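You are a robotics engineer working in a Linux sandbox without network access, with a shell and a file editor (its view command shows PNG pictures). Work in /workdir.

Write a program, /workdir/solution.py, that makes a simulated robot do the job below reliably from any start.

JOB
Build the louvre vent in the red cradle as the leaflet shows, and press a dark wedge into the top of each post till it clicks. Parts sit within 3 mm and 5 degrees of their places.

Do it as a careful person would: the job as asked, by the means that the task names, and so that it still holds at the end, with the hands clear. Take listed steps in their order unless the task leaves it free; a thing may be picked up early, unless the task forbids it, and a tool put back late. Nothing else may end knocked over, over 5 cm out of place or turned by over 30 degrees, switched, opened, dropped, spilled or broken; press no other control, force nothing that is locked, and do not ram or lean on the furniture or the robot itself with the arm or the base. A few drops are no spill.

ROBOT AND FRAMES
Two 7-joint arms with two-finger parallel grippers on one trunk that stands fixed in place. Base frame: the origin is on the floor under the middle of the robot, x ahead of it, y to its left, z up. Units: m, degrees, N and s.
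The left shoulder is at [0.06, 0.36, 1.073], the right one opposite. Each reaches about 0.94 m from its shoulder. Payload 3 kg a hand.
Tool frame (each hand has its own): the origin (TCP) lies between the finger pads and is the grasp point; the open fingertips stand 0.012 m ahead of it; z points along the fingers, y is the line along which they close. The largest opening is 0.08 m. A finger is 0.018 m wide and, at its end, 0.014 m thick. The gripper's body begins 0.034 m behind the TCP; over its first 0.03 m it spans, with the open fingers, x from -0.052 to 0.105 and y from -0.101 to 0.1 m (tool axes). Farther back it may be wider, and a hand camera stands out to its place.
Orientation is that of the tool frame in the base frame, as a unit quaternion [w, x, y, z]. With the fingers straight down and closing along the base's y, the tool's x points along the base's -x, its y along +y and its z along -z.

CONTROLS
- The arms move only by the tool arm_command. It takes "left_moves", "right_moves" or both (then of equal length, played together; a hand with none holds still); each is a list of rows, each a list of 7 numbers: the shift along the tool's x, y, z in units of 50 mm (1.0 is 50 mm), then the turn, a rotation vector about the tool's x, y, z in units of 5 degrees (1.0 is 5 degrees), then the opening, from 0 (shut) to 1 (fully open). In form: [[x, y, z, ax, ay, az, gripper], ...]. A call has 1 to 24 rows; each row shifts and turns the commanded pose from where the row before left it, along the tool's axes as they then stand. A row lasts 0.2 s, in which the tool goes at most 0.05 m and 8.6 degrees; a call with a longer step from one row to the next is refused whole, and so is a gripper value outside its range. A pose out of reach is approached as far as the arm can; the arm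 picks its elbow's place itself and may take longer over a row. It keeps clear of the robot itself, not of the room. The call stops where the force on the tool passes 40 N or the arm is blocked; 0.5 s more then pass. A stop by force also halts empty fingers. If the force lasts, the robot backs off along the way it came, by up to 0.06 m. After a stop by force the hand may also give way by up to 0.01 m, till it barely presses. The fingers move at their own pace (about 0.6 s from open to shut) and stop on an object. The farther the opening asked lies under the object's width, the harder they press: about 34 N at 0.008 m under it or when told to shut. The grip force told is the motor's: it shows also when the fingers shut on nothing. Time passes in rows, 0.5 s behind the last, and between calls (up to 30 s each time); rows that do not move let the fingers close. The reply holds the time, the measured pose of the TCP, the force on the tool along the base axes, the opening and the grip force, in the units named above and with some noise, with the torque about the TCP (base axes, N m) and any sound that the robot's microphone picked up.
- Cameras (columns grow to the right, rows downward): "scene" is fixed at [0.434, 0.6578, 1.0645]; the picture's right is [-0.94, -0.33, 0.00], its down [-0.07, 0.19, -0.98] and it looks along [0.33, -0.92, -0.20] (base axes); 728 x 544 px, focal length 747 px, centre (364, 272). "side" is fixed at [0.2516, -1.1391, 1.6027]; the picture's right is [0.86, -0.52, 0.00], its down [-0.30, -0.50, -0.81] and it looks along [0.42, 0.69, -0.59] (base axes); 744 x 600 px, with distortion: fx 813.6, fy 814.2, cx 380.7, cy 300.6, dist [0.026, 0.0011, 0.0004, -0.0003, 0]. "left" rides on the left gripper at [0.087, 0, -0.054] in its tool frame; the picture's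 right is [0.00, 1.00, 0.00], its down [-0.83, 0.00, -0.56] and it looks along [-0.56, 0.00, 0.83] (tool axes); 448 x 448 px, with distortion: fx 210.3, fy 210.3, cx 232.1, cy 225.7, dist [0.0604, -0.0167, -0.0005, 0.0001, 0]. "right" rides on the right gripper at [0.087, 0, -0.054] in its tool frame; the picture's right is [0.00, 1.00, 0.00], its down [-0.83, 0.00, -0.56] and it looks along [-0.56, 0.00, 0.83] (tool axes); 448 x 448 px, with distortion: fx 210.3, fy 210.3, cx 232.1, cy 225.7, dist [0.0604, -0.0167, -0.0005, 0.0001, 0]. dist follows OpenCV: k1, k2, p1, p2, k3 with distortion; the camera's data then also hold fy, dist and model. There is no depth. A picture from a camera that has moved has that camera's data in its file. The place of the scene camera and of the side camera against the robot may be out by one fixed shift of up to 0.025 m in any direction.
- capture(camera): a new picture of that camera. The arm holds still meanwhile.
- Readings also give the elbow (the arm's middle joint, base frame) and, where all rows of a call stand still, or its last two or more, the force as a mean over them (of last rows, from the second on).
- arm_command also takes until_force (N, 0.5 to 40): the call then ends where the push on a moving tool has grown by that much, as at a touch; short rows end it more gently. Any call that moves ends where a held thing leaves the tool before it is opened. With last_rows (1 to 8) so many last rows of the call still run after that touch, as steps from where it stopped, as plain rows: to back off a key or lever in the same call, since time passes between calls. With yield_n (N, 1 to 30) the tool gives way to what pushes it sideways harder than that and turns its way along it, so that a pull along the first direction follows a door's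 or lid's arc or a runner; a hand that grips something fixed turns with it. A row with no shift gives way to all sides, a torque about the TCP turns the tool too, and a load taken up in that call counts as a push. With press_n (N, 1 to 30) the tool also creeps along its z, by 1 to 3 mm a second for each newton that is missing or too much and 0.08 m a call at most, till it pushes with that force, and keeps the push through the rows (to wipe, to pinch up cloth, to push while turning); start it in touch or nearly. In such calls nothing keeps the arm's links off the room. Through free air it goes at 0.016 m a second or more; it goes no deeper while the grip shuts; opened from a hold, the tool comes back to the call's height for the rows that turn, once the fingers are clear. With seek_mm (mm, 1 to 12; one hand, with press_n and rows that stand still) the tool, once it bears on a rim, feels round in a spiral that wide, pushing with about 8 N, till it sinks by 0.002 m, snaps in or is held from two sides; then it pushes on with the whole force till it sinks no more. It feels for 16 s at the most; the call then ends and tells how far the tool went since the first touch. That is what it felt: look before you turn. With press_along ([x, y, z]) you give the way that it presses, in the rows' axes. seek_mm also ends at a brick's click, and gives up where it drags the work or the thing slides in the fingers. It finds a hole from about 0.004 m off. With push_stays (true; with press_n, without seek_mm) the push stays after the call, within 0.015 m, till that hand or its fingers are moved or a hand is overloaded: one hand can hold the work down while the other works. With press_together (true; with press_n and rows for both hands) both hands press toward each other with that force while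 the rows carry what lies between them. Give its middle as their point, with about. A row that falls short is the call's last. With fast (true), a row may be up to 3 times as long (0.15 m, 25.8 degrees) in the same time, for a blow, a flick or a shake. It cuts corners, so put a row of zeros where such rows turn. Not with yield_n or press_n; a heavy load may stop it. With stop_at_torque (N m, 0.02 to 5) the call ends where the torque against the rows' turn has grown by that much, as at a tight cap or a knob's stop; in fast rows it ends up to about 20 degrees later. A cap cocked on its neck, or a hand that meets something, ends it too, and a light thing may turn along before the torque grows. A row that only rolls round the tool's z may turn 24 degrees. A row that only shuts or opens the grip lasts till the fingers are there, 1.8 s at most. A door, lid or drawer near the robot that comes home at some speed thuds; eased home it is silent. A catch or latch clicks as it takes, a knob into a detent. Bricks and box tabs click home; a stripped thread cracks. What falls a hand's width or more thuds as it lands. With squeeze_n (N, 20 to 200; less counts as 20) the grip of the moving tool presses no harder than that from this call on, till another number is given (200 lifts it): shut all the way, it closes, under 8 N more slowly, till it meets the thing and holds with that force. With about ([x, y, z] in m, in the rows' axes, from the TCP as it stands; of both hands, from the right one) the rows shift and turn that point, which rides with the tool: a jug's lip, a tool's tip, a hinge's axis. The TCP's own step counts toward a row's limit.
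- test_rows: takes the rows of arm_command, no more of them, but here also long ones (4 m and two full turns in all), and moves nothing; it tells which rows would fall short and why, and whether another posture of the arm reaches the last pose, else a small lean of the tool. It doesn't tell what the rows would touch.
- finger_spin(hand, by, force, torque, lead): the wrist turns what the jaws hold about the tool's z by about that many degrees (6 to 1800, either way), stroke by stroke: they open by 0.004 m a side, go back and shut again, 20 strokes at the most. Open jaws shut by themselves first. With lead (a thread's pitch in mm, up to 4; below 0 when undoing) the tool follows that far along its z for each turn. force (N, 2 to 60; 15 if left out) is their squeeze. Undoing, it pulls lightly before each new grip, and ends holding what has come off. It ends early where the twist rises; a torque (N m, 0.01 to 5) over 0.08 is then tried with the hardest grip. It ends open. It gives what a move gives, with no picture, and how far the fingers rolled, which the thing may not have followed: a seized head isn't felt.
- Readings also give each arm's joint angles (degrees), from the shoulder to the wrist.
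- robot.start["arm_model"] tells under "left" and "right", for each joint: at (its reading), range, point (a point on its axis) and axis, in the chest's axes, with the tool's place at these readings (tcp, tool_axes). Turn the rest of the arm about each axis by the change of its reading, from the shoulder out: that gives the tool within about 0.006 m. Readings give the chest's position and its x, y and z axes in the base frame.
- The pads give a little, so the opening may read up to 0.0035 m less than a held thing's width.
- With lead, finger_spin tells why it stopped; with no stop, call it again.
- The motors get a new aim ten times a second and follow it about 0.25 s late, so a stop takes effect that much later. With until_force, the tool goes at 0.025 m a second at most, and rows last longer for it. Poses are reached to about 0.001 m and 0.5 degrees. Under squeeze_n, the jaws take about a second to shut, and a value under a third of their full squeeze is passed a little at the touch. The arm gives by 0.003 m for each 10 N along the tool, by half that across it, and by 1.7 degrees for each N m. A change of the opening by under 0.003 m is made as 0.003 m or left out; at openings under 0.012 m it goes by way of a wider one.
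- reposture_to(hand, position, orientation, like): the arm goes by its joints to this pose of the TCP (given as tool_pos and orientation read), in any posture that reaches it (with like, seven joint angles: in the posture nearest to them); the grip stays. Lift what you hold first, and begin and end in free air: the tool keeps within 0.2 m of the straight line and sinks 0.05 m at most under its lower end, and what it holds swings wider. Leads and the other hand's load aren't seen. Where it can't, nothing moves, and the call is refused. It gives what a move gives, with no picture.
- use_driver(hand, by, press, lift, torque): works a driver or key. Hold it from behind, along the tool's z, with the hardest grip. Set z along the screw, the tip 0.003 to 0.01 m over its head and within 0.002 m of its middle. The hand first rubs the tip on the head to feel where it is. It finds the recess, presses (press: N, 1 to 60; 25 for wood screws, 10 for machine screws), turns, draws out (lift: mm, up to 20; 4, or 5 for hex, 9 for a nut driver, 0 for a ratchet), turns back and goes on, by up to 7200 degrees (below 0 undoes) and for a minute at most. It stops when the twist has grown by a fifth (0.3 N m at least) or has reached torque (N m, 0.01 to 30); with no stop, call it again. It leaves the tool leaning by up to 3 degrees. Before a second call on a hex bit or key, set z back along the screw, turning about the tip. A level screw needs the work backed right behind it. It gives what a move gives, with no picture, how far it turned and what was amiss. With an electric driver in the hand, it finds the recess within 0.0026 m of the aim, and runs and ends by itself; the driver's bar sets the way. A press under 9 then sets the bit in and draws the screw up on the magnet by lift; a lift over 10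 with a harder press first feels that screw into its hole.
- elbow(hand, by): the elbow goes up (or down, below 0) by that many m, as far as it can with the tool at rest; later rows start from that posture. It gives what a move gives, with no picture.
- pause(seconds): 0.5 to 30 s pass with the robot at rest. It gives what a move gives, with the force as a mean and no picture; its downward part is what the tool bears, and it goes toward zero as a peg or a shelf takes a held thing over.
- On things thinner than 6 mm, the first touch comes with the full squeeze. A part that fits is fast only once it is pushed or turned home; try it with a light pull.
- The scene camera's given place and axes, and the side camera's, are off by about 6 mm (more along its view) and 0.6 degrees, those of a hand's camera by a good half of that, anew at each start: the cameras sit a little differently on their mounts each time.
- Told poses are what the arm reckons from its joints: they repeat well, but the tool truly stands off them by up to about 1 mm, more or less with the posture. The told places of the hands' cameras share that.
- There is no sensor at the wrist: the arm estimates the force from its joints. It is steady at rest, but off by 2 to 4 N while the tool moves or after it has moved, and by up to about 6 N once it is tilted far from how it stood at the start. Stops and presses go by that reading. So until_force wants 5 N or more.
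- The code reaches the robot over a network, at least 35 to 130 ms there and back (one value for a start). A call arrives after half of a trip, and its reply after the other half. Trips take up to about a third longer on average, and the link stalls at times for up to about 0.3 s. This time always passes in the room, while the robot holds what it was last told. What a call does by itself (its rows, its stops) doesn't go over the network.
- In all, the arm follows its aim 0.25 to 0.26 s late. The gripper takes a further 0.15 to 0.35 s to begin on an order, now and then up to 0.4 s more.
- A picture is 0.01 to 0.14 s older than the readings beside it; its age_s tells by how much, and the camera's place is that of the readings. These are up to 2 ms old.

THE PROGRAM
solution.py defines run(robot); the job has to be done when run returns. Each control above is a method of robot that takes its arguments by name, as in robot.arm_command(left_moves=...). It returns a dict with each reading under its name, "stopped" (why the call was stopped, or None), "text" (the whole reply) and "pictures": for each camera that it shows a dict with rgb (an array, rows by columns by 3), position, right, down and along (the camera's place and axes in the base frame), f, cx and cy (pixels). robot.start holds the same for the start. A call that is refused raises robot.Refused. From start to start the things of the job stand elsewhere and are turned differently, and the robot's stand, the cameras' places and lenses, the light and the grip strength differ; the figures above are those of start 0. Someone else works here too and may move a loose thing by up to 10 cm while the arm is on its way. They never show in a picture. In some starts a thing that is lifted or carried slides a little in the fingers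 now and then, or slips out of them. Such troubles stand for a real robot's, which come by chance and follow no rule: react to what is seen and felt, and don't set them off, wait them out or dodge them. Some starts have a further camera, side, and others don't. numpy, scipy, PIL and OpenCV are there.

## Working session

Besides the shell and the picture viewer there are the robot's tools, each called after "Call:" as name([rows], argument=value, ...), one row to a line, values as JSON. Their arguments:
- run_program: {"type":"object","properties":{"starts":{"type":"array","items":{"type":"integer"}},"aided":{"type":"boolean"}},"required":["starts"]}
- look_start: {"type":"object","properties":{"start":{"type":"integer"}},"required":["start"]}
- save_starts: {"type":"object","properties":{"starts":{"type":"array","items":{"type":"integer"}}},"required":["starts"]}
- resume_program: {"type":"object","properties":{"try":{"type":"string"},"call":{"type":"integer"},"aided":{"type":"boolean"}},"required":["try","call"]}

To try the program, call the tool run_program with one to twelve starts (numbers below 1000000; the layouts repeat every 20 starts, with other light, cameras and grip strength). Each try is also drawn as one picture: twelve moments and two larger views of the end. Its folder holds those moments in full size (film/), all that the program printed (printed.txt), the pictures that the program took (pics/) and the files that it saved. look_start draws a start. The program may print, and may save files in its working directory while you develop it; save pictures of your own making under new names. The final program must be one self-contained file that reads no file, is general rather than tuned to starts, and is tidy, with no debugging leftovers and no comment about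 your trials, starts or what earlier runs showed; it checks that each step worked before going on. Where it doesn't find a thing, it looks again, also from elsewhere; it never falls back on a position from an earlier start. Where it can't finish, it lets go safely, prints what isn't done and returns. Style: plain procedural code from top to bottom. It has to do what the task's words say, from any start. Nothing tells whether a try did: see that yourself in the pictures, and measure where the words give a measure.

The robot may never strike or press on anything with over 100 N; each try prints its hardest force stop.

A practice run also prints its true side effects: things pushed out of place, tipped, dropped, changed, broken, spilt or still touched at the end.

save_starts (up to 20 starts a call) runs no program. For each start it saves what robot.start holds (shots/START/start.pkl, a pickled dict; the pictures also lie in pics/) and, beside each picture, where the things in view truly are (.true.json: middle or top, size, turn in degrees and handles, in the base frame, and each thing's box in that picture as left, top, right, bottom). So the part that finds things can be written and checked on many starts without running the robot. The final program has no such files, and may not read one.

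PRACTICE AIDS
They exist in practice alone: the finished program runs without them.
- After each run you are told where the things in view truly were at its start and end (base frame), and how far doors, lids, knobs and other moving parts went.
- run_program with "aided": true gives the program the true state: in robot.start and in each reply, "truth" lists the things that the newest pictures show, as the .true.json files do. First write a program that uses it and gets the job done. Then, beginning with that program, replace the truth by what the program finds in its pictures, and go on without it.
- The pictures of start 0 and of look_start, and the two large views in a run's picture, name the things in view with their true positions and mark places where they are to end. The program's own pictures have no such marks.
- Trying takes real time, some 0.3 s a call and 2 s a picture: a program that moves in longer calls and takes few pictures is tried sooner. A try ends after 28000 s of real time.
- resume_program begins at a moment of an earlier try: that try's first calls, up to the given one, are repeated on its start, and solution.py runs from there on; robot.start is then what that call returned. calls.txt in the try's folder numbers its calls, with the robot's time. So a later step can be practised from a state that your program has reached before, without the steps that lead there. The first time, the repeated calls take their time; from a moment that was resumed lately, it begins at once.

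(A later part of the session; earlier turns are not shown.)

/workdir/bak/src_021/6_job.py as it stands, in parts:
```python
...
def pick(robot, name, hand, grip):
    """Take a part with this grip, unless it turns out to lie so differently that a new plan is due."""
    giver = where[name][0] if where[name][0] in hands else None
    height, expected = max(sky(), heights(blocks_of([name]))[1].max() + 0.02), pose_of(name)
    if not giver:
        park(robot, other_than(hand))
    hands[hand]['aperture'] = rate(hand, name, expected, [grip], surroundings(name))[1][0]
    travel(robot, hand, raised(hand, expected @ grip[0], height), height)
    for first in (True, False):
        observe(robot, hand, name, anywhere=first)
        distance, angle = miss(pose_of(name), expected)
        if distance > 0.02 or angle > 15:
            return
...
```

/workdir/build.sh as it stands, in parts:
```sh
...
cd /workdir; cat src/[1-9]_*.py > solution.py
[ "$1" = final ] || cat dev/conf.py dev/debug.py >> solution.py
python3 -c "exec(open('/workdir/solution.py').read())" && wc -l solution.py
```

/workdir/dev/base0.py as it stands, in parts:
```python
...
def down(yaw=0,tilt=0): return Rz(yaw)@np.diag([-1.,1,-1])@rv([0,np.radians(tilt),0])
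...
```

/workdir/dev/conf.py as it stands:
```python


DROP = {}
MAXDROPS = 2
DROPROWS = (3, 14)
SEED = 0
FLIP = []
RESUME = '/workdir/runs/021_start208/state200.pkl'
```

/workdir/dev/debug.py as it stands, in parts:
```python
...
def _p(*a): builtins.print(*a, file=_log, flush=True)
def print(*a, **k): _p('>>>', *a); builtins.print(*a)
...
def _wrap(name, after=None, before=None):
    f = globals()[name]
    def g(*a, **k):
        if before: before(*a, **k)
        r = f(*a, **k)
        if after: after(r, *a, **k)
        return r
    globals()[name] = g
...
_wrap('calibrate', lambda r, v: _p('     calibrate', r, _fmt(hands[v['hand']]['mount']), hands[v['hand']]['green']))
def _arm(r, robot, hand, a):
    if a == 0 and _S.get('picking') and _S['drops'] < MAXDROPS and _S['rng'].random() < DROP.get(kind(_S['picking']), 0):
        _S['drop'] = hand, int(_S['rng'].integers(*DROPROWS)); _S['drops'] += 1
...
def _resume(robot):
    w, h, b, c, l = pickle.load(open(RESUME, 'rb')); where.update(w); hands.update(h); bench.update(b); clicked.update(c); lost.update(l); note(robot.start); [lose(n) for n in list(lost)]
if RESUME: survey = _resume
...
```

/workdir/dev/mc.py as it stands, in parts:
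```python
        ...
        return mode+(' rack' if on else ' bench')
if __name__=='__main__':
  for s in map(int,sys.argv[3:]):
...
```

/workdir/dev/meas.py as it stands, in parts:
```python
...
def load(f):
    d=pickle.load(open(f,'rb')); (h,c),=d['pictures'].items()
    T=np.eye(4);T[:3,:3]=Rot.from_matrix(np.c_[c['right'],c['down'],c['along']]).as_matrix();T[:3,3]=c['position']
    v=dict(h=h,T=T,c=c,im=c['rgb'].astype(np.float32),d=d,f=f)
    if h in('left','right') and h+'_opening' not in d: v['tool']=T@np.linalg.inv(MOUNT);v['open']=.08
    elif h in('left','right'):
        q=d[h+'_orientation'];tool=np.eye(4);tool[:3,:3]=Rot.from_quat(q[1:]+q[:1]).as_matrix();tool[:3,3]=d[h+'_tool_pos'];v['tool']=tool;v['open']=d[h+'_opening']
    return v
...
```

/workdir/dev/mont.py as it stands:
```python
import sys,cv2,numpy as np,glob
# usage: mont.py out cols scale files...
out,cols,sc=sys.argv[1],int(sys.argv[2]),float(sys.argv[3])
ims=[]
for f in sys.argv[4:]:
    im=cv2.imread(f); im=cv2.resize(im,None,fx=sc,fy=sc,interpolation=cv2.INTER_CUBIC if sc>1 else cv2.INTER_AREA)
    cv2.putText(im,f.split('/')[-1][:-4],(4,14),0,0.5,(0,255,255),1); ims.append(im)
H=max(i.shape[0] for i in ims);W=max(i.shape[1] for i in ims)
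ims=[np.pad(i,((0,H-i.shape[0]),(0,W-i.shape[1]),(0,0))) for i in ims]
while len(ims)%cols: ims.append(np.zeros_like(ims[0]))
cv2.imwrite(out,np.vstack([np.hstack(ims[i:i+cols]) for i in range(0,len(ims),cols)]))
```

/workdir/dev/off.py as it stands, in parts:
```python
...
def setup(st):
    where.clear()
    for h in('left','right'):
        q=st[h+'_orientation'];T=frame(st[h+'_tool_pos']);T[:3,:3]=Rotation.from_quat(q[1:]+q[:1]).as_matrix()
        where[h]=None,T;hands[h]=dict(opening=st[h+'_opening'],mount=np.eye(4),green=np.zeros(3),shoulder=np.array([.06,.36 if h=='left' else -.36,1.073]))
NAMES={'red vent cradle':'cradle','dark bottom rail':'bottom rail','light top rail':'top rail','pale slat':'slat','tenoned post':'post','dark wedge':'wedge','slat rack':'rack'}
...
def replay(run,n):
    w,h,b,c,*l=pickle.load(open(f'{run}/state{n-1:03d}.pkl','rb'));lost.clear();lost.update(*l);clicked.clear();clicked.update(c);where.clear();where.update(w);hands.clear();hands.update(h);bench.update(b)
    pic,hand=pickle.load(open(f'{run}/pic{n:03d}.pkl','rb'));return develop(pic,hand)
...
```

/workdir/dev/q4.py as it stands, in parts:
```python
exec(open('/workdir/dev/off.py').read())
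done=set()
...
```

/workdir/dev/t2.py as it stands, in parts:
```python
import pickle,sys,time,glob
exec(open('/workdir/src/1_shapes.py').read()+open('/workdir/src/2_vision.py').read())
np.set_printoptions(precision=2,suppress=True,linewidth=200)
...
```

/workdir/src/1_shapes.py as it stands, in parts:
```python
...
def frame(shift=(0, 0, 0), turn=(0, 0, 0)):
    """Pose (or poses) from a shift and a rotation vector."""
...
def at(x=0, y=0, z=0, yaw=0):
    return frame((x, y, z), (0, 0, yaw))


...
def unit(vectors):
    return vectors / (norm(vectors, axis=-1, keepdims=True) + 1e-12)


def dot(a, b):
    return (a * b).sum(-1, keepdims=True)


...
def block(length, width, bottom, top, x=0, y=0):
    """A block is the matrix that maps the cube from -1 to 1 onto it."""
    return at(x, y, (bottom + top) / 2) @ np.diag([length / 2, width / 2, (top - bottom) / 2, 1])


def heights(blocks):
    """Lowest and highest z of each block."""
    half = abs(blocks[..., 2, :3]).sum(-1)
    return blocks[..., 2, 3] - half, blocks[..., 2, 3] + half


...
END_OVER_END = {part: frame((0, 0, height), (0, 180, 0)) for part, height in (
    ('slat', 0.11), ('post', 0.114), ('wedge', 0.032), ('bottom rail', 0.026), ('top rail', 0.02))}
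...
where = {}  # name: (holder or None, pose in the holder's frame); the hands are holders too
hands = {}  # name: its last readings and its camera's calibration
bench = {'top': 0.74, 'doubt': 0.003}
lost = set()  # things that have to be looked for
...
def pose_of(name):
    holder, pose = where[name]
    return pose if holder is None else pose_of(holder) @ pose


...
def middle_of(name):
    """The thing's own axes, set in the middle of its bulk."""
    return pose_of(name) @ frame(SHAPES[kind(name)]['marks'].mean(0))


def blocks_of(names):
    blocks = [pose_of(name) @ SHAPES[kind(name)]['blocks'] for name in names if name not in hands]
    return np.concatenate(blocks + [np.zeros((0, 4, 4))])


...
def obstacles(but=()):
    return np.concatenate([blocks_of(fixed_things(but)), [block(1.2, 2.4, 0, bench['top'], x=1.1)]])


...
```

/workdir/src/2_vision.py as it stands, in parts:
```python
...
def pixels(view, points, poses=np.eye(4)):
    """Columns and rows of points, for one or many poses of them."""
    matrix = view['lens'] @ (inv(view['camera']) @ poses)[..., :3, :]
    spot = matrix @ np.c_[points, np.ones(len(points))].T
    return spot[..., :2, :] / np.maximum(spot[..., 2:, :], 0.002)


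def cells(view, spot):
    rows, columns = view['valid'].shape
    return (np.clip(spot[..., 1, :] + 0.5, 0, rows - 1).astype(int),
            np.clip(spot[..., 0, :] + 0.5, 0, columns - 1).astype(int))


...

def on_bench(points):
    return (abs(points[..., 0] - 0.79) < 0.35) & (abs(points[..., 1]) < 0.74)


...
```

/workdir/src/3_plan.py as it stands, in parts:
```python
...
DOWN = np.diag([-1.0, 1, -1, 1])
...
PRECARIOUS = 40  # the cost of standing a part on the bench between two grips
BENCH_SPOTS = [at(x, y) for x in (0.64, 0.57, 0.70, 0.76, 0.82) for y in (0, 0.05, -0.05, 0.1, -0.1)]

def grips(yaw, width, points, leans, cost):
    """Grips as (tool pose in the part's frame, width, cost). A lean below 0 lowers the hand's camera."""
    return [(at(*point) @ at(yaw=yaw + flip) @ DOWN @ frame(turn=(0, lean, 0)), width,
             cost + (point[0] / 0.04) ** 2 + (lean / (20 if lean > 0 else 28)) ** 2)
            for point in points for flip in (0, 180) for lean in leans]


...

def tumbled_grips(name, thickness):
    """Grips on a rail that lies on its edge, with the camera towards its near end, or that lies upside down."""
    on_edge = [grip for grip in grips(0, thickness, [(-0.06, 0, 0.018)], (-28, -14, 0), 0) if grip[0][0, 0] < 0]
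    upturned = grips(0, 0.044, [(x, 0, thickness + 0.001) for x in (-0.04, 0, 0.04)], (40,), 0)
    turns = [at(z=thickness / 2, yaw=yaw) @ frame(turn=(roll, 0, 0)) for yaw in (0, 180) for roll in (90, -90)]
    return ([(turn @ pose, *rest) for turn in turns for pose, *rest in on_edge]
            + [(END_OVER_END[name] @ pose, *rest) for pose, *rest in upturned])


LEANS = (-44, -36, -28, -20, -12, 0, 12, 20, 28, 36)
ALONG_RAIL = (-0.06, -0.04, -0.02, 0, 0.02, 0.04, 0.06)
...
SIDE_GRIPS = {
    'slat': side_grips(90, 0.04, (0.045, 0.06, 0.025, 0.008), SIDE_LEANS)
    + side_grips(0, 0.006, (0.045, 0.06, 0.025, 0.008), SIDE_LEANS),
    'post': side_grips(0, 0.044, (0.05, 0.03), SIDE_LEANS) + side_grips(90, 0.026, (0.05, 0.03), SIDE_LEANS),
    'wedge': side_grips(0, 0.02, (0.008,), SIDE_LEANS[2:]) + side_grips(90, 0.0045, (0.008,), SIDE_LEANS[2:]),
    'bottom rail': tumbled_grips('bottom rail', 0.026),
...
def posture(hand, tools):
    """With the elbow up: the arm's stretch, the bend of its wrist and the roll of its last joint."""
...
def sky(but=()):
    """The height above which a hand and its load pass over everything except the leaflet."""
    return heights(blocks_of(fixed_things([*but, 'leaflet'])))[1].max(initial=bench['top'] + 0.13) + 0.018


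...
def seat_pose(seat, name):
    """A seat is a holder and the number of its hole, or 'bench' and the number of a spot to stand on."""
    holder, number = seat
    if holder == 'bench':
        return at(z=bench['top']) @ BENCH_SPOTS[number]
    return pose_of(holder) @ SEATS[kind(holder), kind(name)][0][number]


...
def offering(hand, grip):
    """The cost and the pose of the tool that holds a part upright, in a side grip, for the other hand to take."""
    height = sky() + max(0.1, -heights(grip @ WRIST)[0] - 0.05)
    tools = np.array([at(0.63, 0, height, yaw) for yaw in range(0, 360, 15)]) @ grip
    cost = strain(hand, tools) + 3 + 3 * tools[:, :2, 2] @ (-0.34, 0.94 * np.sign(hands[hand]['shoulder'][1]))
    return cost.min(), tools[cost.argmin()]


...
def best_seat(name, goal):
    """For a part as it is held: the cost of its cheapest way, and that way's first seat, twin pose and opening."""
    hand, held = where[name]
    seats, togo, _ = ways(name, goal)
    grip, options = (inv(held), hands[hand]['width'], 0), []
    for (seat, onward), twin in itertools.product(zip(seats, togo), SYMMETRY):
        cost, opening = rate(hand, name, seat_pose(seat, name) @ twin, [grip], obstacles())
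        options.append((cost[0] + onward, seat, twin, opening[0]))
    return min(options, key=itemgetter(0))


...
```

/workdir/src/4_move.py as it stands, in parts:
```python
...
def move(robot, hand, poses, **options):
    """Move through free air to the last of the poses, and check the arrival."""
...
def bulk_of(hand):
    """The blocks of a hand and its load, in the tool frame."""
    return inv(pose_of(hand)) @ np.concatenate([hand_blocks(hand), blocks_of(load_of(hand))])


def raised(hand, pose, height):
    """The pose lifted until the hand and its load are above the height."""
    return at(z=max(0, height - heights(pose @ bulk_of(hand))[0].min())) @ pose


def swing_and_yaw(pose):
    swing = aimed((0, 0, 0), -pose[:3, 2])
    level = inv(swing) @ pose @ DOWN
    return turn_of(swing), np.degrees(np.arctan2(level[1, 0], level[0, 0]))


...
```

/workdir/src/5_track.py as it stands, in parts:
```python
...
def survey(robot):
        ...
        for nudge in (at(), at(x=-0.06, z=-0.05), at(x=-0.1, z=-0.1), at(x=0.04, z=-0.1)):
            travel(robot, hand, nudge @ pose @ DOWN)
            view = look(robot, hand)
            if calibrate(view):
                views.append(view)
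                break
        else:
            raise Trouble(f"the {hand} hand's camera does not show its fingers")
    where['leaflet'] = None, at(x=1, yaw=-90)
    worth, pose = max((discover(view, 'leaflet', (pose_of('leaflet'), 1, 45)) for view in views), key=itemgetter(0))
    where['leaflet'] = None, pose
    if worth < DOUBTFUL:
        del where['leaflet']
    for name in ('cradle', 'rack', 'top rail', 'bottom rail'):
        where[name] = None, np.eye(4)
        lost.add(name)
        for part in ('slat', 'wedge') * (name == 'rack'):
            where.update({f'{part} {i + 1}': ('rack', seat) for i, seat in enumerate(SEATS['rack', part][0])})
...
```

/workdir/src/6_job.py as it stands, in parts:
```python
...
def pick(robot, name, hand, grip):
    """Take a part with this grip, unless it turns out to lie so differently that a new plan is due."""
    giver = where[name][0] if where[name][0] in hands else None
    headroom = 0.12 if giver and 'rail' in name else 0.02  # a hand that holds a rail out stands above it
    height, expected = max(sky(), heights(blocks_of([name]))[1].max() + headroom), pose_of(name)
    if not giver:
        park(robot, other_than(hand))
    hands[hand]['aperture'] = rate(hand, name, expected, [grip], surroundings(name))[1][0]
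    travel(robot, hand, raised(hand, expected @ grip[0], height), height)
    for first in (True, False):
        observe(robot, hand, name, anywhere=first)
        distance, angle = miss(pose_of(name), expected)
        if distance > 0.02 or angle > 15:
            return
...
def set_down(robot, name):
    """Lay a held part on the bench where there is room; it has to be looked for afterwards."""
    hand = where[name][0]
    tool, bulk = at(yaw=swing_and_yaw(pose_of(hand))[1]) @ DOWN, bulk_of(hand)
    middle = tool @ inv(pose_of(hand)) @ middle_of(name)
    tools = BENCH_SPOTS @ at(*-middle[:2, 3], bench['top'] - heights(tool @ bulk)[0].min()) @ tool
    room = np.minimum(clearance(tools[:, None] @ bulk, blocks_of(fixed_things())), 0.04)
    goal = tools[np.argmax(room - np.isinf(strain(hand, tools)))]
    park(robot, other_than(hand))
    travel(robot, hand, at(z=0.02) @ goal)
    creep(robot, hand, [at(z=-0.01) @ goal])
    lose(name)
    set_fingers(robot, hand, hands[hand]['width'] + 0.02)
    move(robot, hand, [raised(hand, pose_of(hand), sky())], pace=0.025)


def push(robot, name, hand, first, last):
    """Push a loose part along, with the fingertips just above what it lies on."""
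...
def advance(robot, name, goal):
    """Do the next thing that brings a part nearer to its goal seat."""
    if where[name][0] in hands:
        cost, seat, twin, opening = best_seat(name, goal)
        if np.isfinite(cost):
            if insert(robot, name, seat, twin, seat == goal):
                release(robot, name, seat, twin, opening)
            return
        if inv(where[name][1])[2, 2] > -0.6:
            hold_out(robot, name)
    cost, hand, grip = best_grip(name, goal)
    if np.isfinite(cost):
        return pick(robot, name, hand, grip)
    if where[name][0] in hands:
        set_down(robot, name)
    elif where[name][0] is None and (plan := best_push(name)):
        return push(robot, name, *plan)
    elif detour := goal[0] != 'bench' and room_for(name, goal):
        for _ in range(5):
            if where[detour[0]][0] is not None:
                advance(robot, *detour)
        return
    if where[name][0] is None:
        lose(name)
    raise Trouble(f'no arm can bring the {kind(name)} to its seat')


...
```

```bash
cd /workdir; cat > dev/q5.py <<'E'
exec(open('/workdir/dev/off.py').read())
def twist(hand, tools):
    z = tools[..., :3, 2]
    line = tools[..., :3, 3] - 0.207 * z - hands[hand]['shoulder']
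    forearm = line
    for _ in range(3):
        offset = unit(forearm - z * dot(forearm, z))
        stretch = norm(line - 0.088 * offset, axis=-1, keepdims=True)
        ahead = unit(line - 0.088 * offset)
        droop = np.arccos(np.clip((stretch ** 2 + 0.0476) / (0.7856 * stretch), -1, 1)) + 0.211
        forearm = ahead * np.cos(droop) - unit((0, 0, 1) - ahead * ahead[..., 2:]) * np.sin(droop)
    side=unit(np.cross(forearm,(0,0,1)))
    return np.degrees(np.arctan2(dot(z,side),dot(z,np.cross(forearm,side))))[...,0]
if __name__=='__main__':
  seen=set()
  for f in sorted(glob.glob('runs/0[12]*/state*.pkl')):
    w,h,*_=pickle.load(open(f,'rb'))
    for a in h:
        if 'joints' not in h[a]: continue
        q=h[a]['joints']; hands[a]=h[a]; T=w[a][1]
        if abs(q[4])>85 and (f[:17],round(q[4]/5)) not in seen:
            seen.add((f[:17],round(q[4]/5))); print(f[5:-4],a,np.round(q),np.round(T[:3,2],2),'model q5 %.0f'%twist(a,T),np.round(posture(a,T),1))
  replay('runs/021_start208',189)
  for k in SIDE_GRIPS:
    for a in hands:
        R=[(twist(a,T),c) for g in SIDE_GRIPS[k] for c,T in [offering(a,g[0])]]
        print(k,a,sorted(set((int(abs(t)),round(float(c))) if np.isfinite(c) else (0,-1) for t,c in R)))
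E
python3 dev/q5.py
```

```text
014_start30/state179 left [  15.   14.    8.  118.  105.   51. -133.] [ 0.25 -0.93 -0.25] model q5 106 [   0.5   52.4 -129.4]
014_start35/state191 left [  -6.   17.   31.  117.  101.   46. -134.] [ 0.25 -0.93 -0.26] model q5 106 [   0.5   52.3 -128.7]
014_start35/state311 right [ 19.  35.  25. 100. -86.  37. -83.] [ 0.71  0.03 -0.7 ] model q5 77 [  0.6  27.  -93.8]
014_start35/state313 right [  30.   51.   16.   93. -113.   45.  -51.] [ 0.85 -0.   -0.53] model q5 108 [  0.6  36.7 -54.1]
014_start37/state189 left [ 23.  24.  -6. 120. 127.  86.  30.] [ 0.25 -0.93  0.26] model q5 125 [ 0.5 84.7 30.6]
014_start38/state230 left [  14.   15.    9.  118.  104.   50. -133.] [ 0.25 -0.93 -0.26] model q5 106 [   0.5   52.1 -129.1]
014_start38/state465 right [ 31.  46.   4.  98. -90.  24. -65.] [ 0.65  0.   -0.76] model q5 96 [  0.6  22.1 -80. ]
014_start38/state470 right [ 30.  44.   6.  99. -85.  24. -70.] [ 0.63 -0.   -0.78] model q5 90 [  0.6  21.2 -86. ]
014_start38/state493 left [ -48.  -33.   86.  146.  134.   22. -102.] [ 0.67 -0.37 -0.65] model q5 -178 [   0.4    5.9 -170.1]
014_start38/state495 left [ -69.  -48.  110.  145.  156.   37. -109.] [ 0.67 -0.38 -0.64] model q5 178 [   0.4   24.6 -173.7]
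014_start39/state273 left [ -19.   25.   42.  120.  110.   57. -150.] [ 0.26 -0.97  0.  ] model q5 118 [   0.5   68.9 -143.2]
014_start45/state190 left [ -38.   38.   66.  118.  102.   41. -153.] [ 0.26 -0.96  0.  ] model q5 118 [   0.5   67.5 -142.2]
014_start68/state136 left [ -33.   33.   60.  118.  104.   46. -151.] [ 0.26 -0.97  0.  ] model q5 118 [   0.5   67.6 -141.4]
016_start55/state155 left [ -24.   22.   52.  118.   97.   38. -136.] [ 0.25 -0.93 -0.26] model q5 106 [   0.5   51.9 -129.3]
016_start58/state173 left [ -37.   28.   67.  118.   91.   32. -134.] [ 0.25 -0.93 -0.25] model q5 105 [   0.5   52.7 -127.8]
017_start38/state188 left [  60.   18.  -41.  119.  111.   61. -130.] [ 0.25 -0.93 -0.26] model q5 106 [   0.5   52.  -129.2]
017_start43/state195 left [ -18.   24.   41.  119.  110.   56. -149.] [ 0.26 -0.97  0.  ] model q5 118 [   0.5   67.6 -141.7]
017_start45/state191 left [ -39.   41.   69.  118.   99.   39. -153.] [ 0.26 -0.97  0.  ] model q5 118 [   0.5   67.6 -141.6]
017_start48/state151 left [ -15.   22.   38.  119.  111.   57. -148.] [ 0.26 -0.97  0.  ] model q5 118 [   0.5   67.4 -141.5]
017_start58/state188 left [  54.   17.  -34.  119.  110.   59. -130.] [ 0.25 -0.93 -0.26] model q5 106 [   0.5   52.4 -128.7]
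017_start63/state212 left [  44.   15.  -23.  118.  108.   57. -131.] [ 0.25 -0.93 -0.26] model q5 106 [   0.5   52.5 -128.5]
017_start65/state188 left [ -37.   37.   66.  118.  102.   42. -153.] [ 0.26 -0.96 -0.  ] model q5 118 [   0.5   66.8 -141.8]
017_start65/state276 right [  1.  23.  13. 112. 136.   7.  33.] [ 0.72  0.32 -0.61] model q5 -152 [ 0.5 13.5 65.6]
017_start65/state281 right [ -5.  24.  22. 110. 123.  -0.  44.] [ 0.68  0.29 -0.68] model q5 -158 [  0.5  14.1 106.5]
018_start49/state022 right [ -30.   41.   52.  119.  108.   64. -163.] [0.25 0.93 0.26] model q5 -125 [   0.5   87.1 -151.9]
019_start44/state140 left [ 22.   3. -17. 142. 135.  14.  35.] [ 0.68 -0.22 -0.7 ] model q5 148 [ 0.4 14.6 50.6]
019_start44/state142 left [ 25.  21. -22. 140. 147.  29.  25.] [ 0.68 -0.23 -0.7 ] model q5 152 [ 0.4 25.7 18.8]
019_start50/state122 right [ -35.   31.   61.  119.  104.   47. -150.] [0.26 0.97 0.  ] model q5 -117 [   0.5   67.5 -140.2]
019_start52/state166 left [  12.   18.    9.  120.  116.   65. -144.] [ 0.26 -0.97 -0.  ] model q5 118 [   0.5   67.5 -141.4]
019_start52/state194 left [ -21.   24.   45.  119.  110.   55. -147.] [ 0.26 -0.97  0.  ] model q5 118 [   0.5   67.1 -140.5]
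019_start56/state085 right [ -24.   26.   48.  119.  108.   54. -150.] [ 0.26  0.97 -0.  ] model q5 -117 [   0.5   68.2 -142.2]
019_start57/state257 left [-23.  39.  43. 118. 114.  84.  17.] [ 0.22 -0.84  0.5 ] model q5 131 [  0.5 101.8  27.1]
019_start57/state302 left [ -3.  25.  23. 120. 120.  78.  26.] [ 0.25 -0.93  0.27] model q5 126 [ 0.5 84.4 31.1]
021_start203/state198 left [  25.   15.   -2.  118.  106.   52. -132.] [ 0.26 -0.93 -0.26] model q5 106 [   0.5   51.9 -128.8]
021_start205/state185 left [ -36.   35.   63.  118.  103.   44. -152.] [ 0.27 -0.96  0.  ] model q5 118 [   0.5   67.1 -141.5]
021_start205/state266 right [ 25.  22. -12. 115. 129.  13.  48.] [ 0.72  0.31 -0.62] model q5 -153 [ 0.5 13.2 67.8]
021_start205/state271 right [ 24.  22. -11. 114. 127.  12.  49.] [ 0.72  0.31 -0.62] model q5 -155 [ 0.5 13.1 73.3]
021_start205/state319 right [ -1.  21.  16. 112. 133.   6.  36.] [ 0.72  0.32 -0.61] model q5 -151 [ 0.5 13.5 72.3]
021_start208/state152 left [ -13.   22.   36.  119.  111.   58. -148.] [ 0.26 -0.97 -0.  ] model q5 118 [   0.5   67.4 -141.5]
021_start210/state196 left [ -16.   19.   42.  118.  100.   43. -135.] [ 0.26 -0.93 -0.25] model q5 107 [   0.5   52.5 -129.4]
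021_start212/state134 left [   1.   19.   20.  119.  114.   62. -146.] [ 0.26 -0.97  0.  ] model q5 118 [   0.5   67.5 -141.3]
021_start212/state162 left [ -35.   33.   62.  118.  103.   45. -150.] [ 0.26 -0.97  0.  ] model q5 117 [   0.5   66.9 -140.2]
021_start215/state167 left [ -30.   26.   60.  117.   94.   35. -136.] [ 0.25 -0.93 -0.26] model q5 106 [   0.5   52.6 -129. ]
021_start217/state175 left [  6.  25.  12. 120. 123.  81.  28.] [ 0.26 -0.93  0.26] model q5 126 [ 0.5 84.2 30.7]
021_start218/state188 left [  57.   17.  -37.  119.  110.   60. -130.] [ 0.25 -0.93 -0.26] model q5 106 [   0.5   52.4 -128.9]
slat left [(58, 1), (60, 1), (63, 1), (65, 1), (85, 1), (86, 1), (89, 1), (91, 1), (104, 0), (105, 0), (106, 0), (107, 0), (116, 0), (117, 0), (118, 0), (124, 0), (131, 0), (131, 1), (140, 1)]
slat right [(58, 1), (60, 1), (63, 1), (65, 1), (85, 1), (86, 1), (89, 1), (91, 1), (104, 0), (105, 0), (106, 0), (107, 0), (116, 0), (117, 0), (118, 0), (124, 0), (131, 0), (131, 1), (140, 1)]
post left [(60, 1), (62, 1), (86, 1), (88, 1), (104, 0), (106, 0), (116, 0), (117, 0), (124, 0), (131, 0), (131, 1), (140, 1)]
post right [(60, 1), (62, 1), (86, 1), (88, 1), (104, 0), (106, 0), (116, 0), (117, 0), (124, 0), (131, 0), (131, 1), (140, 1)]
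wedge left [(107, 0), (118, 0), (124, 0), (131, 0), (131, 1), (140, 1)]
wedge right [(107, 0), (118, 0), (124, 0), (131, 0), (131, 1), (140, 1)]
bottom rail left [(116, 0), (119, 0), (122, 0), (141, 1), (144, 1), (147, 1), (175, 1), (177, 1), (179, 1)]
bottom rail right [(116, 0), (119, 0), (122, 0), (141, 1), (144, 1), (147, 1), (175, 1), (177, 1), (179, 1)]
top rail left [(116, 0), (119, 0), (122, 0), (141, 1), (144, 1), (147, 1), (175, 1), (177, 1), (179, 1)]
top rail right [(116, 0), (119, 0), (122, 0), (141, 1), (144, 1), (147, 1), (175, 1), (177, 1), (179, 1)]
```

```bash
cd /workdir; python3 - <<'E'
def sub(f,a,b,n=1):
    s=open(f).read(); assert s.count(a)==n,(f,a,s.count(a)); open(f,'w').write(s.replace(a,b))
P='src/3_plan.py'
s=open(P).read(); i=s.index('def tumbled_grips'); j=s.index('LEANS = (-44,')
s=s[:i]+'''def tumbled_grips(name, thickness):
    """Grips on a rail that lies on one of its edges or upside down."""
    on_edge = grips(0, thickness, [(x, 0, 0.018) for x in (-0.05, 0, 0.05)], (-8, 0, 15, 30), 0)
    upturned = grips(0, 0.044, [(x, 0, thickness + 0.001) for x in (-0.04, 0, 0.04)], (40,), 0)
    return ([(frame((0, 0, thickness / 2), (roll, 0, 0)) @ pose, *rest) for pose, *rest in on_edge for roll in (90, -90)]
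            + [(END_OVER_END[name] @ pose, *rest) for pose, *rest in upturned])


'''+s[j:]
open(P,'w').write(s)
sub(P,"BENCH_SPOTS = [at(x, y) for x in (0.64, 0.57, 0.70, 0.76, 0.82) for y in (0, 0.05, -0.05, 0.1, -0.1)]",
      "BENCH_SPOTS = [at(x, y) for x in (0.05, 0.09, 0.14, 0.20, 0.26) for y in (0, 0.05, -0.05, 0.1, -0.1)]  # from its edge")
sub(P,"        return at(z=bench['top']) @ BENCH_SPOTS[number]","        return at(bench['front'], 0, bench['top']) @ BENCH_SPOTS[number]")
S='src/1_shapes.py'
sub(S,"bench = {'top': 0.74, 'doubt': 0.003}","bench = {'top': 0.74, 'doubt': 0.003, 'front': 0.5}")
sub(S,"[block(1.2, 2.4, 0, bench['top'], x=1.1)]","[block(1, 2.4, 0, bench['top'], bench['front'] + 0.5)]")
V='src/2_vision.py'
sub(V,"def on_bench(points):",'''def front_edge(view):
    """How far ahead the bench's green begins."""
    x, y = np.meshgrid(np.arange(0.45, 0.7, 0.005), view['camera'][1, 3] + np.linspace(-0.15, 0.15, 30))
    tint = view['tint'][cells(view, pixels(view, np.c_[x.ravel(), y.ravel(), [bench['top']] * x.size]))]
    green = (abs(tint[:, :2]) < 0.08).all(1).reshape(x.shape).mean(0) > 0.3
    return x[0, green].min(initial=0.7)


def on_bench(points):''')
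T='src/5_track.py'
sub(T,"    where['leaflet'] = None, at(x=1, yaw=-90)\n","    bench['front'] = max(front_edge(view) for view in views)\n    where['leaflet'] = None, at(x=1, yaw=-90)\n")
J='src/6_job.py'
sub(J,'''    headroom = 0.12 if giver and 'rail' in name else 0.02  # a hand that holds a rail out stands above it
    height, expected = max(sky(), heights(blocks_of([name]))[1].max() + headroom), pose_of(name)
''','''    height, expected = max(sky(), heights(blocks_of([name]))[1].max() + 0.02), pose_of(name)
''')
sub(J,'''    hand = where[name][0]
    tool, bulk = at(yaw=swing_and_yaw(pose_of(hand))[1]) @ DOWN, bulk_of(hand)
    middle = tool @ inv(pose_of(hand)) @ middle_of(name)
    tools = BENCH_SPOTS @ at(*-middle[:2, 3], bench['top'] - heights(tool @ bulk)[0].min()) @ tool
''','''    hand, held = where[name]
    tool, bulk = at(yaw=swing_and_yaw(pose_of(hand))[1]) @ DOWN, bulk_of(hand)
    if 'rail' in name:  # level along its length; if it is on edge, tilted so that it tips onto its underside
        lean = np.degrees(np.arctan(held[2, 0] / held[0, 0]))
        tool = tool @ frame(turn=(-36 * round(held[1, 2]), 0, 0)) @ frame(turn=(0, lean, 0))
    x, y = (tool @ inv(pose_of(hand)) @ middle_of(name))[:2, 3]
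    tools = BENCH_SPOTS @ at(bench['front'] - x, -y, bench['top'] - heights(tool @ bulk)[0].min()) @ tool
''')
sub(J,"    move(robot, hand, [raised(hand, pose_of(hand), sky())], pace=0.025)\n\n\ndef push","    move(robot, hand, [pose_of(hand) @ at(z=-0.03), raised(hand, pose_of(hand) @ at(z=-0.04), sky())], pace=0.025)\n\n\ndef push")
sub(J,'''        if inv(where[name][1])[2, 2] > -0.6:
''','''        if 'rail' in name and abs(where[name][1][1, 2]) > 0.5:
            return set_down(robot, name)
        if inv(where[name][1])[2, 2] > -0.6:
''')
s=open('dev/debug.py').read()
s=s.replace("bench.update(b); clicked","bench.update({'front': FRONT, **b}); clicked")
s=s.replace("def _arm(r,","_wrap('front_edge', lambda r, v: _p('     front %.3f' % r))\ndef _arm(r,")
open('dev/debug.py','w').write(s)
E
sed -i 's/^FLIP/FRONT = 0.6\nFLIP/' dev/conf.py; ./build.sh; awk 'length>120 {print FILENAME": "FNR}' src/*
```

```text
1710 solution.py
src/3_plan.py: 31
```

Call:
resume_program(try="021_start208", call=200)

```text
start 208: the program ran to its end; ended at 546 s after 86 calls; force stops 0; side effects: lv upper is still touched; picture: runs/025_start208/film.png
truly, at the start (base frame, m): red vent cradle middle [0.758, -0.16, 0.755], turned 71.0 degrees; dark bottom rail middle [0.837, -0.405, 0.762], turned 173.0 degrees; light top rail middle [0.882, -0.54, 0.758], turned -2.0 degrees; pale slat middle [0.814, 0.257, 0.804], turned -45.0 degrees; pale slat middle [0.813, 0.213, 0.804], turned -45.0 degrees; pale slat middle [0.813, 0.169, 0.804], turned -45.0 degrees; pale slat middle [0.813, 0.125, 0.804], turned -45.0 degrees; pale slat middle [0.813, 0.081, 0.804], turned -45.0 degrees; tenoned post middle [0.631, 0.137, 0.753], turned -179.0 degrees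; tenoned post middle [0.733, 0.079, 0.812], turned -90.0 degrees; dark wedge middle [0.733, 0.194, 0.773], turned -90.0 degrees; dark wedge middle [0.733, 0.144, 0.773], turned -90.0 degrees; slat rack middle [0.773, 0.169, 0.754], turned -90.0 degrees; orange work shirt middle [0.773, 0.53, 0.751], its own corners (two of the hem, then the upper outer ends) [[0.93, 0.576, 0.748], [0.93, 0.484, 0.75], [0.828, 0.43, 0.75], [0.828, 0.631, 0.75]], the middle of its top edge [0.956, 0.53, 0.742], 29% lying open
truly, at the end (base frame, m): red vent cradle middle [0.758, -0.16, 0.755], turned 71.0 degrees; dark bottom rail middle [0.758, -0.16, 0.773], turned -109.0 degrees; light top rail middle [0.64, 0.037, 1.031], turned 6.0 degrees; pale slat middle [0.736, -0.224, 0.825], turned -64.0 degrees; pale slat middle [0.747, -0.192, 0.825], turned -64.0 degrees; pale slat middle [0.758, -0.16, 0.825], turned -64.0 degrees; pale slat middle [0.78, -0.096, 0.825], turned -64.0 degrees; pale slat middle [0.769, -0.128, 0.825], turned -64.0 degrees; tenoned post middle [0.795, -0.053, 0.829], turned 71.0 degrees; tenoned post middle [0.721, -0.267, 0.829], turned -108.0 degrees; dark wedge middle [0.736, 0.212, 0.773], turned -91.0 degrees; dark wedge middle [0.735, 0.16, 0.773], turned -91.0 degrees; slat rack middle [0.775, 0.185, 0.754], turned -91.0 degrees
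the fingers did not get hold of the top rail
the left arm fell short
the left arm fell short
the left arm fell short
the left arm fell short
the left arm fell short
the left arm fell short
the left arm fell short
the left arm fell short
the left arm fell short
the left arm fell short
Not done, because the top rail does not come to sit: top rail on bottom rail, wedge on top rail
the left arm fell short
```

```bash
cd /workdir; head -62 runs/025_start208/log.txt | cut -c1-200; R=runs/025_start208; python3 dev/mont.py /tmp/m.png 4 0.5 $(ls $R/v*.jpg | head -12)
```

```text
FIND 0 top rail
    travel 1 right [ 0.74  -0.538  0.966] q [-3.3, 34.0, -14.4, 86.5, 9.5, 60.9, -19.9] est [  0.624  60.513 -14.876]
   look 2 right t=415 faint 16
     discover top rail right 0.95 [0.8791 -0.5460 0.7608|4.0 125.4 126.6]
     locate top rail 0.95 None
PICK 2 t=415 top rail right w20 lean 21 x50 z10 [0.8791 -0.5460 0.7608|4.0 125.4 126.6]
    travel 3 right [ 0.83  -0.534  0.92 ] q [-5.3, 51.1, -11.9, 65.7, 12.7, 57.4, -15.8] est [  0.678  56.595 -11.042]
   look 4 right t=420 faint 13
     fit top rail    0.95 (e0.97 c0.88 L555) d [-1.6 -0.2  0.6] mm [ 0.1 -0.  -0.4] deg
     discover top rail right 0.96 [0.8807 -0.5447 0.7605|3.5 122.7 128.7]
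     end_up [0.97, 0.0, 0.97, 0.0] 0.0 
   look 6 right t=424 faint 12
     fit top rail    0.96 (e0.97 c0.99 L637) d [-0.3  0.1 -0.7] mm [ 0.5 -0.   0.3] deg
     end_up [0.97, 0.0, 0.97, 0.0] 0.0 
    follow 8 right err [-0.2 -0.4  0. ] [-0.1  0.1  0.4] F [1.5 0.9 1. ] o 0.042 
    fingers right 0 -> 0.0199 41.1 [1.1 1.  0.9]
SETDOWN top rail
    follow 11 right err [0.7 0.8 2.6] [ 0.1 -0.4  0.1] F [-0.6  4.2  2.4] o 0.0199 
    travel 11 right [ 0.689 -0.008  0.797] q [12.4, 48.0, 18.7, 97.5, 51.3, 18.0, -19.0] est [  0.588  26.583 -19.297]
    follow 12 right err [ 1.1  1.7 28.5] [ 0.6 -0.9  0.9] F [0.8 5.4 0.2] o 0.0199 TOUCH
    fingers right 0.04 -> 0.04 0.0 [-1.2  1.7  0.7]
FIND 14 top rail
    follow 15 right err [ 0.7 -0.6 -2.1] [ 0.3 -0.1  0.1] F [2.6 0.9 1. ] o 0.04 
    travel 15 right [ 0.47 -0.45  1.08] q [-7.6, -22.5, -4.7, 141.1, -1.6, 61.3, -11.2] est [  0.394  61.338 -12.864]
    travel 16 left [0.701 0.003 0.966] q [13.2, 41.7, 22.5, 75.6, -16.3, 66.1, 37.4] est [ 0.654 64.788 29.347]
   look 17 left t=444 faint 23
     fit cradle      0.80 (e0.80 c0.75 L3224) d [1.3 0.6 0.2] mm [ 0.  -0.1 -0.3] deg
     fit rack        0.88 (e0.89 c0.92 L1339) d [ 0.6  1.7 -0.1] mm [ 0. -0. -0.] deg
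     discover top rail left 0.69 [0.7305 0.0126 0.7675|-0.8 -123.0 -124.3]
     locate top rail 0.69 None
    travel 18 left [0.69  0.153 0.967] q [-6.2, 28.4, 28.1, 98.6, -15.6, 56.5, 2.2] est [ 0.583 55.197 -7.308]
   look 19 left t=450 faint 21
     fit cradle      0.70 (e0.74 c0.55 L2255) d [-1.   0.  -0.3] mm [-0.1  0.   0.2] deg
     fit rack        0.89 (e0.90 c0.84 L1296) d [-1.6 -0.7  0.2] mm [-0.   0.   0.1] deg
     discover top rail left 0.59 [0.7274 0.0285 0.7793|4.9 -174.8 33.6]
     locate top rail 0.59 None
     confirm 0.59 [0.7274 0.0285 0.7793|4.9 -174.8 33.6]
    travel 20 left [0.701 0.133 0.966] q [-3.5, 31.9, 27.6, 93.1, -16.3, 59.1, 4.3] est [ 0.602 57.661 -5.387]
   look 21 left t=456 faint 20
     fit cradle      0.70 (e0.76 c0.53 L2468) d [ 1.4 -1.5 -0.2] mm [-0.   0.  -0.1] deg
     fit rack        0.89 (e0.90 c0.81 L1366) d [ 1.8 -0.7 -0.4] mm [-0.1 -0.  -0.2] deg
     discover top rail left 0.69 [0.7278 0.0244 0.7747|153.9 4.8 -1.1]
     locate top rail 0.69 None
    travel 22 left [0.688 0.02  0.966] q [10.5, 37.3, 23.2, 83.4, -15.7, 62.5, 36.9] est [ 0.633 61.212 28.57 ]
   look 23 left t=462 faint 23
     fit cradle      0.79 (e0.80 c0.75 L3061) d [-0.8  1.1  0.1] mm [-0.  -0.1 -0.1] deg
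     fit rack        0.89 (e0.90 c0.95 L1361) d [-0.9  0.9  0. ] mm [-0.  -0.   0.1] deg
     discover top rail left 0.77 [0.7292 0.0392 0.7732|91.8 1.6 5.0]
     locate top rail 0.77 None
     confirm 0.77 [0.7292 0.0392 0.7732|91.8 1.6 5.0]
PICK 23 t=462 top rail left w20 lean -8 x0 z10 [0.7292 0.0392 0.7732|91.8 1.6 5.0]
    travel 24 left [0.729 0.029 0.922] q [14.5, 41.8, 17.1, 82.8, -23.7, 50.9, 44.8] est [ 0.634 48.771 37.331]
   look 25 left t=469 faint 21
     fit top rail    0.77 (e0.78 c0.64 L1248) d [ 0.2 -4.   0.1] mm [ 2.  -0.1  3.1] deg
     discover top rail left 0.33 [0.6728 0.0314 0.8164|93.6 7.0 0.1]
     end_up [0.78, 0.0, 0.75, 0.0] 0.0 
   look 27 left t=472 faint 20
     fit top rail    0.69 (e0.72 c0.56 L1552) d [0.  0.1 1. ] mm [ 3.  -0.3  0.1] deg
     end_up [0.72, 0.0, 0.66, 0.0] 0.0 
    follow 29 left err [-0.2 -0.2 -0.2] [ 0.1 -0.1  0.1] F [0.4 1.3 0.6] o 0.042 
    fingers left 0 -> 0.0 31.6 [0.5 1.6 0.4]
    fingers left 0.041999999999999996 -> 0.0417 0.1 [0.5 1.5 0.2]
```

View /tmp/m.png

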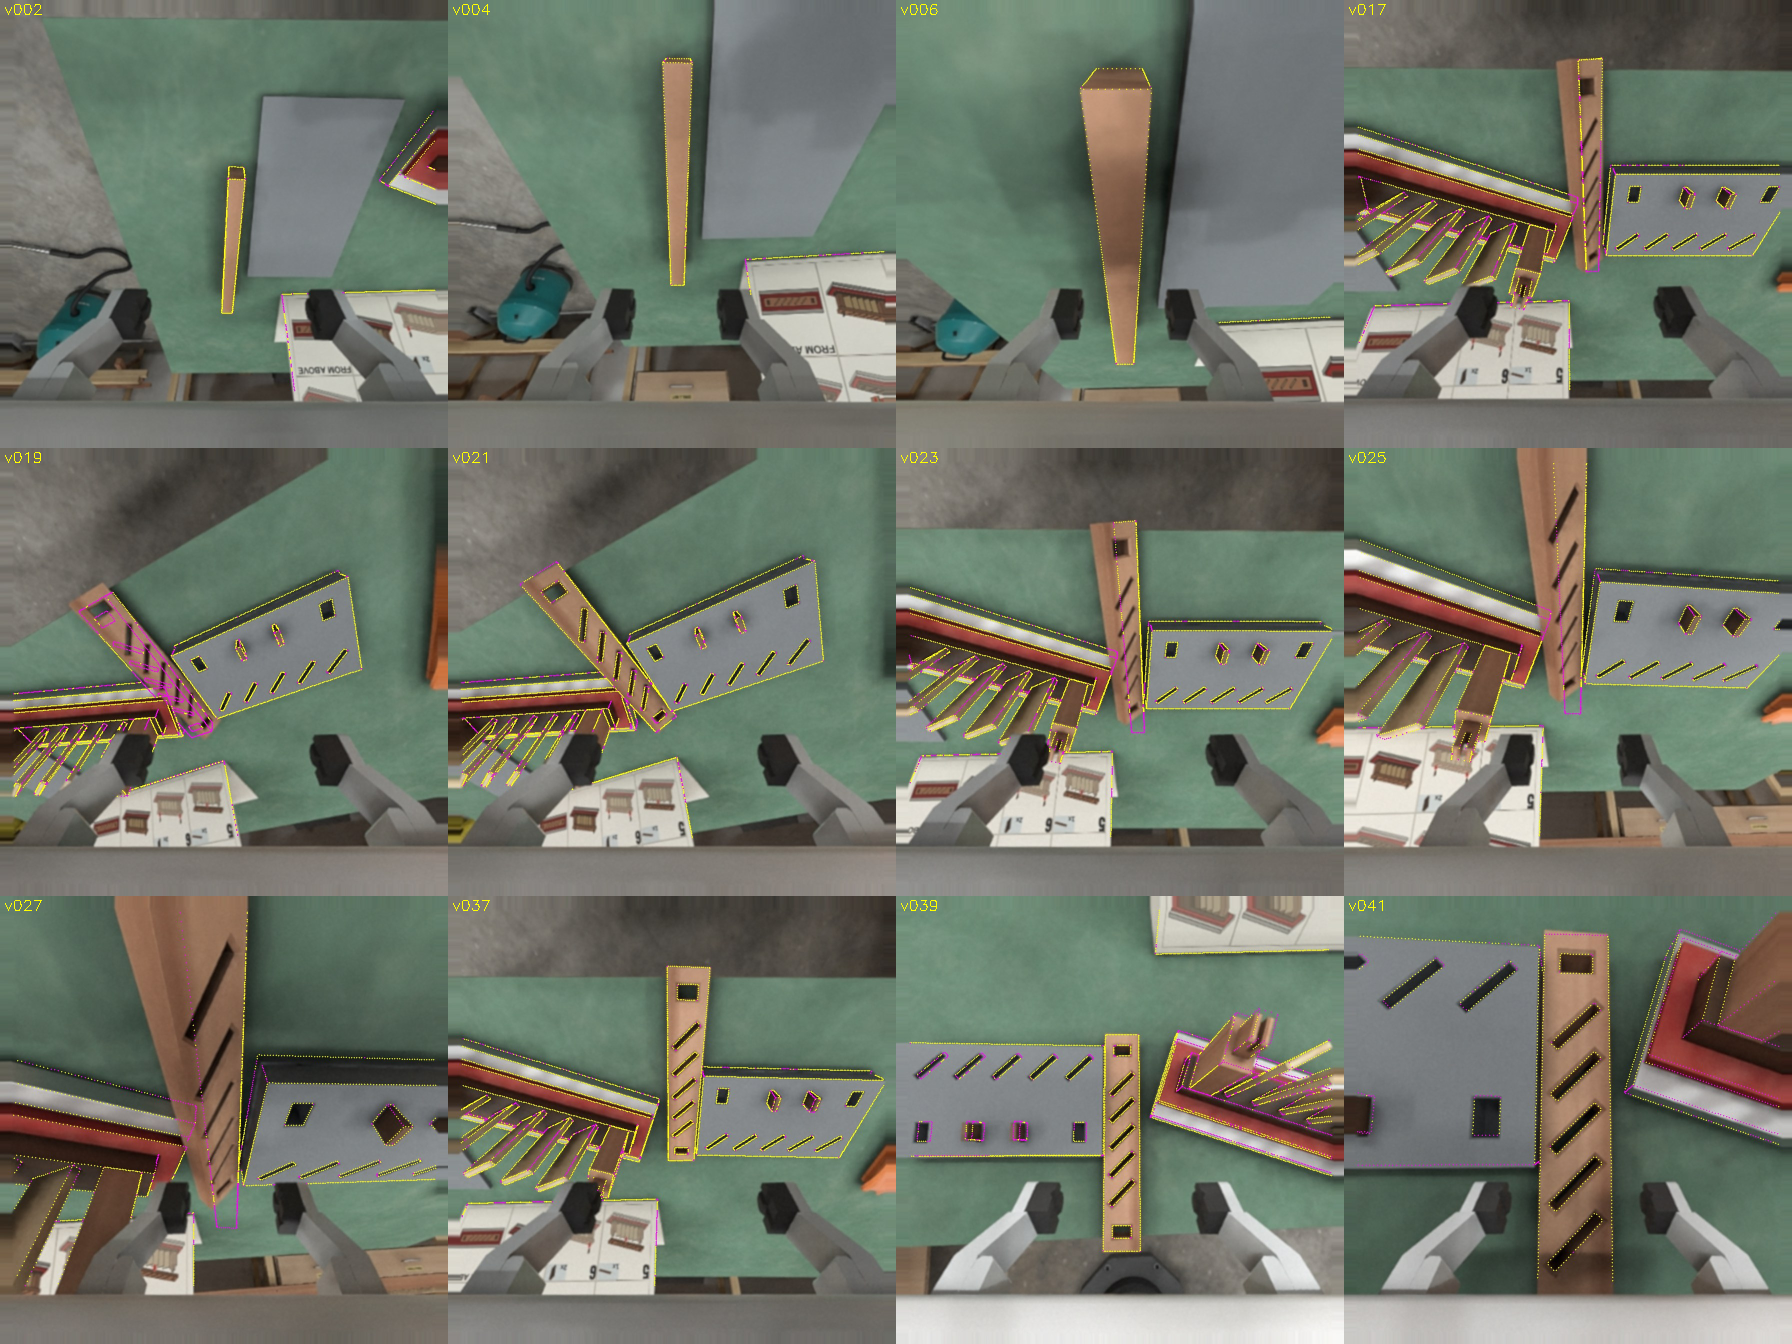

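```bash
cd /workdir; sed -n 63,100p runs/025_start208/log.txt | cut -c1-200; tail -22 runs/025_start208/log.txt | head -6 | cut -c1-200
```

```text
>>> the fingers did not get hold of the top rail
FIND 35 top rail
    travel 36 left [0.69  0.038 0.967] q [9.7, 35.8, 22.2, 85.2, -14.1, 61.9, 34.6] est [ 0.628 60.911 26.699]
   look 37 left t=484 faint 22
     fit cradle      0.82 (e0.83 c0.72 L2987) d [ 0.  -0.2 -0.1] mm [-0.  -0.1  0. ] deg
     fit rack        0.87 (e0.88 c0.75 L1364) d [-13.8   1.2  -0.2] mm [-0.  -0.  -1.4] deg
     discover top rail left 0.80 [0.7271 0.0435 0.7585|177.2 -2.4 0.3]
     locate top rail 0.80 None
PICK 37 t=484 top rail left w44 lean -140 x-40 z-1 [0.7271 0.0435 0.7585|177.2 -2.4 0.3]
    travel 38 left [0.687 0.045 0.924] q [1.7, 31.7, 25.3, 108.0, -86.5, 22.3, -84.0] est [   0.52    13.693 -114.321]
   look 39 left t=494 faint 19
     fit top rail    0.92 (e0.93 c0.83 L1007) d [-1.1 -2.1  0.7] mm [-0.1 -0.4 -0. ] deg
     discover top rail left 0.78 [0.7260 0.0456 0.7576|177.5 -2.4 -0.2]
     end_up [0.93, 0.87, 0.61, 0.21] 0.66 
   look 41 left t=497 faint 18
     fit top rail    0.93 (e0.94 c0.73 L1615) d [-0.4  1.4 -0.2] mm [ 0.9 -0.1  0. ] deg
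    follow 43 left err [-0.2 -0.1  0.8] [-0.1  0.2 -0.3] F [1.4 0.9 1.1] o 0.0658 
    fingers left 0 -> 0.044 40.9 [1.2 0.7 1.2]
    follow 47 left err [10.3 -0.  -8.8] [ 30.3 -11.4  19.1] F [-0.6  0.7 -0.3] o 0.044 
    follow 48 left err [ 8.2 -0.9 -6.4] [29.1 -9.2 17.6] F [ 0.1  1.3 -1.1] o 0.044 
>>> the left arm fell short
    follow 51 left err [ 6.1 -1.7 -1.5] [28.  -7.2 16.4] F [-0.3  1.5 -0.8] o 0.044 
    follow 52 left err [ 3.9 -1.6  1. ] [27.3 -5.9 15.7] F [ 1.3  1.1 -1.1] o 0.044 
>>> the left arm fell short
    follow 55 left err [ 3.6 -1.9  3.1] [26.9 -5.4 15. ] F [ 1.6  1.7 -1. ] o 0.044 
    follow 56 left err [ 3.1 -2.6  4.1] [26.7 -4.8 14.9] F [ 0.6  1.2 -1.4] o 0.044 
>>> the left arm fell short
    follow 59 left err [ 2.3 -1.7  6.3] [26.5 -4.5 14.3] F [ 0.2  0.4 -1.1] o 0.044 
    follow 60 left err [ 1.8 -2.1  7.8] [26.4 -4.1 14.2] F [ 0.3  0.6 -0.3] o 0.044 
>>> the left arm fell short
    follow 63 left err [ 1.3 -2.7  9.1] [25.7 -3.9 13.7] F [-0.4  1.2 -0.5] o 0.044 
    follow 64 left err [ 0.6 -2.  10.3] [25.6 -3.5 13.6] F [ 0.9  1.3 -0.4] o 0.044 
>>> the left arm fell short
    follow 67 left err [-0.2 -2.6 12.2] [25.4 -3.2 13. ] F [ 0.6  2.1 -0.5] o 0.044 
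    follow 68 left err [-0.3 -2.7 13.3] [25.3 -2.7 12.9] F [ 0.5  1.1 -0.4] o 0.044 
>>> the left arm fell short
    follow 71 left err [-0.2 -2.7 15.1] [25.1 -2.4 12.4] F [ 1.2  1.3 -0.5] o 0.044 
    follow 72 left err [-1.7 -2.2 15.8] [24.8 -1.9 12.2] F [ 0.6  0.7 -1. ] o 0.044 
>>> Not done, because the top rail does not come to sit: top rail on bottom rail, wedge on top rail
SETDOWN top rail
    follow 85 left err [-25.6 -15.1 300.8] [-90.  -28.7  -4.2] F [ 0.8  1.1 -2.7] o 0.044 
    follow 86 left err [-26.7 -14.9 291. ] [-87.8 -28.4  -4.1] F [ 0.2  1.  -1.3] o 0.044 
>>> the left arm fell short
  END left None 
```

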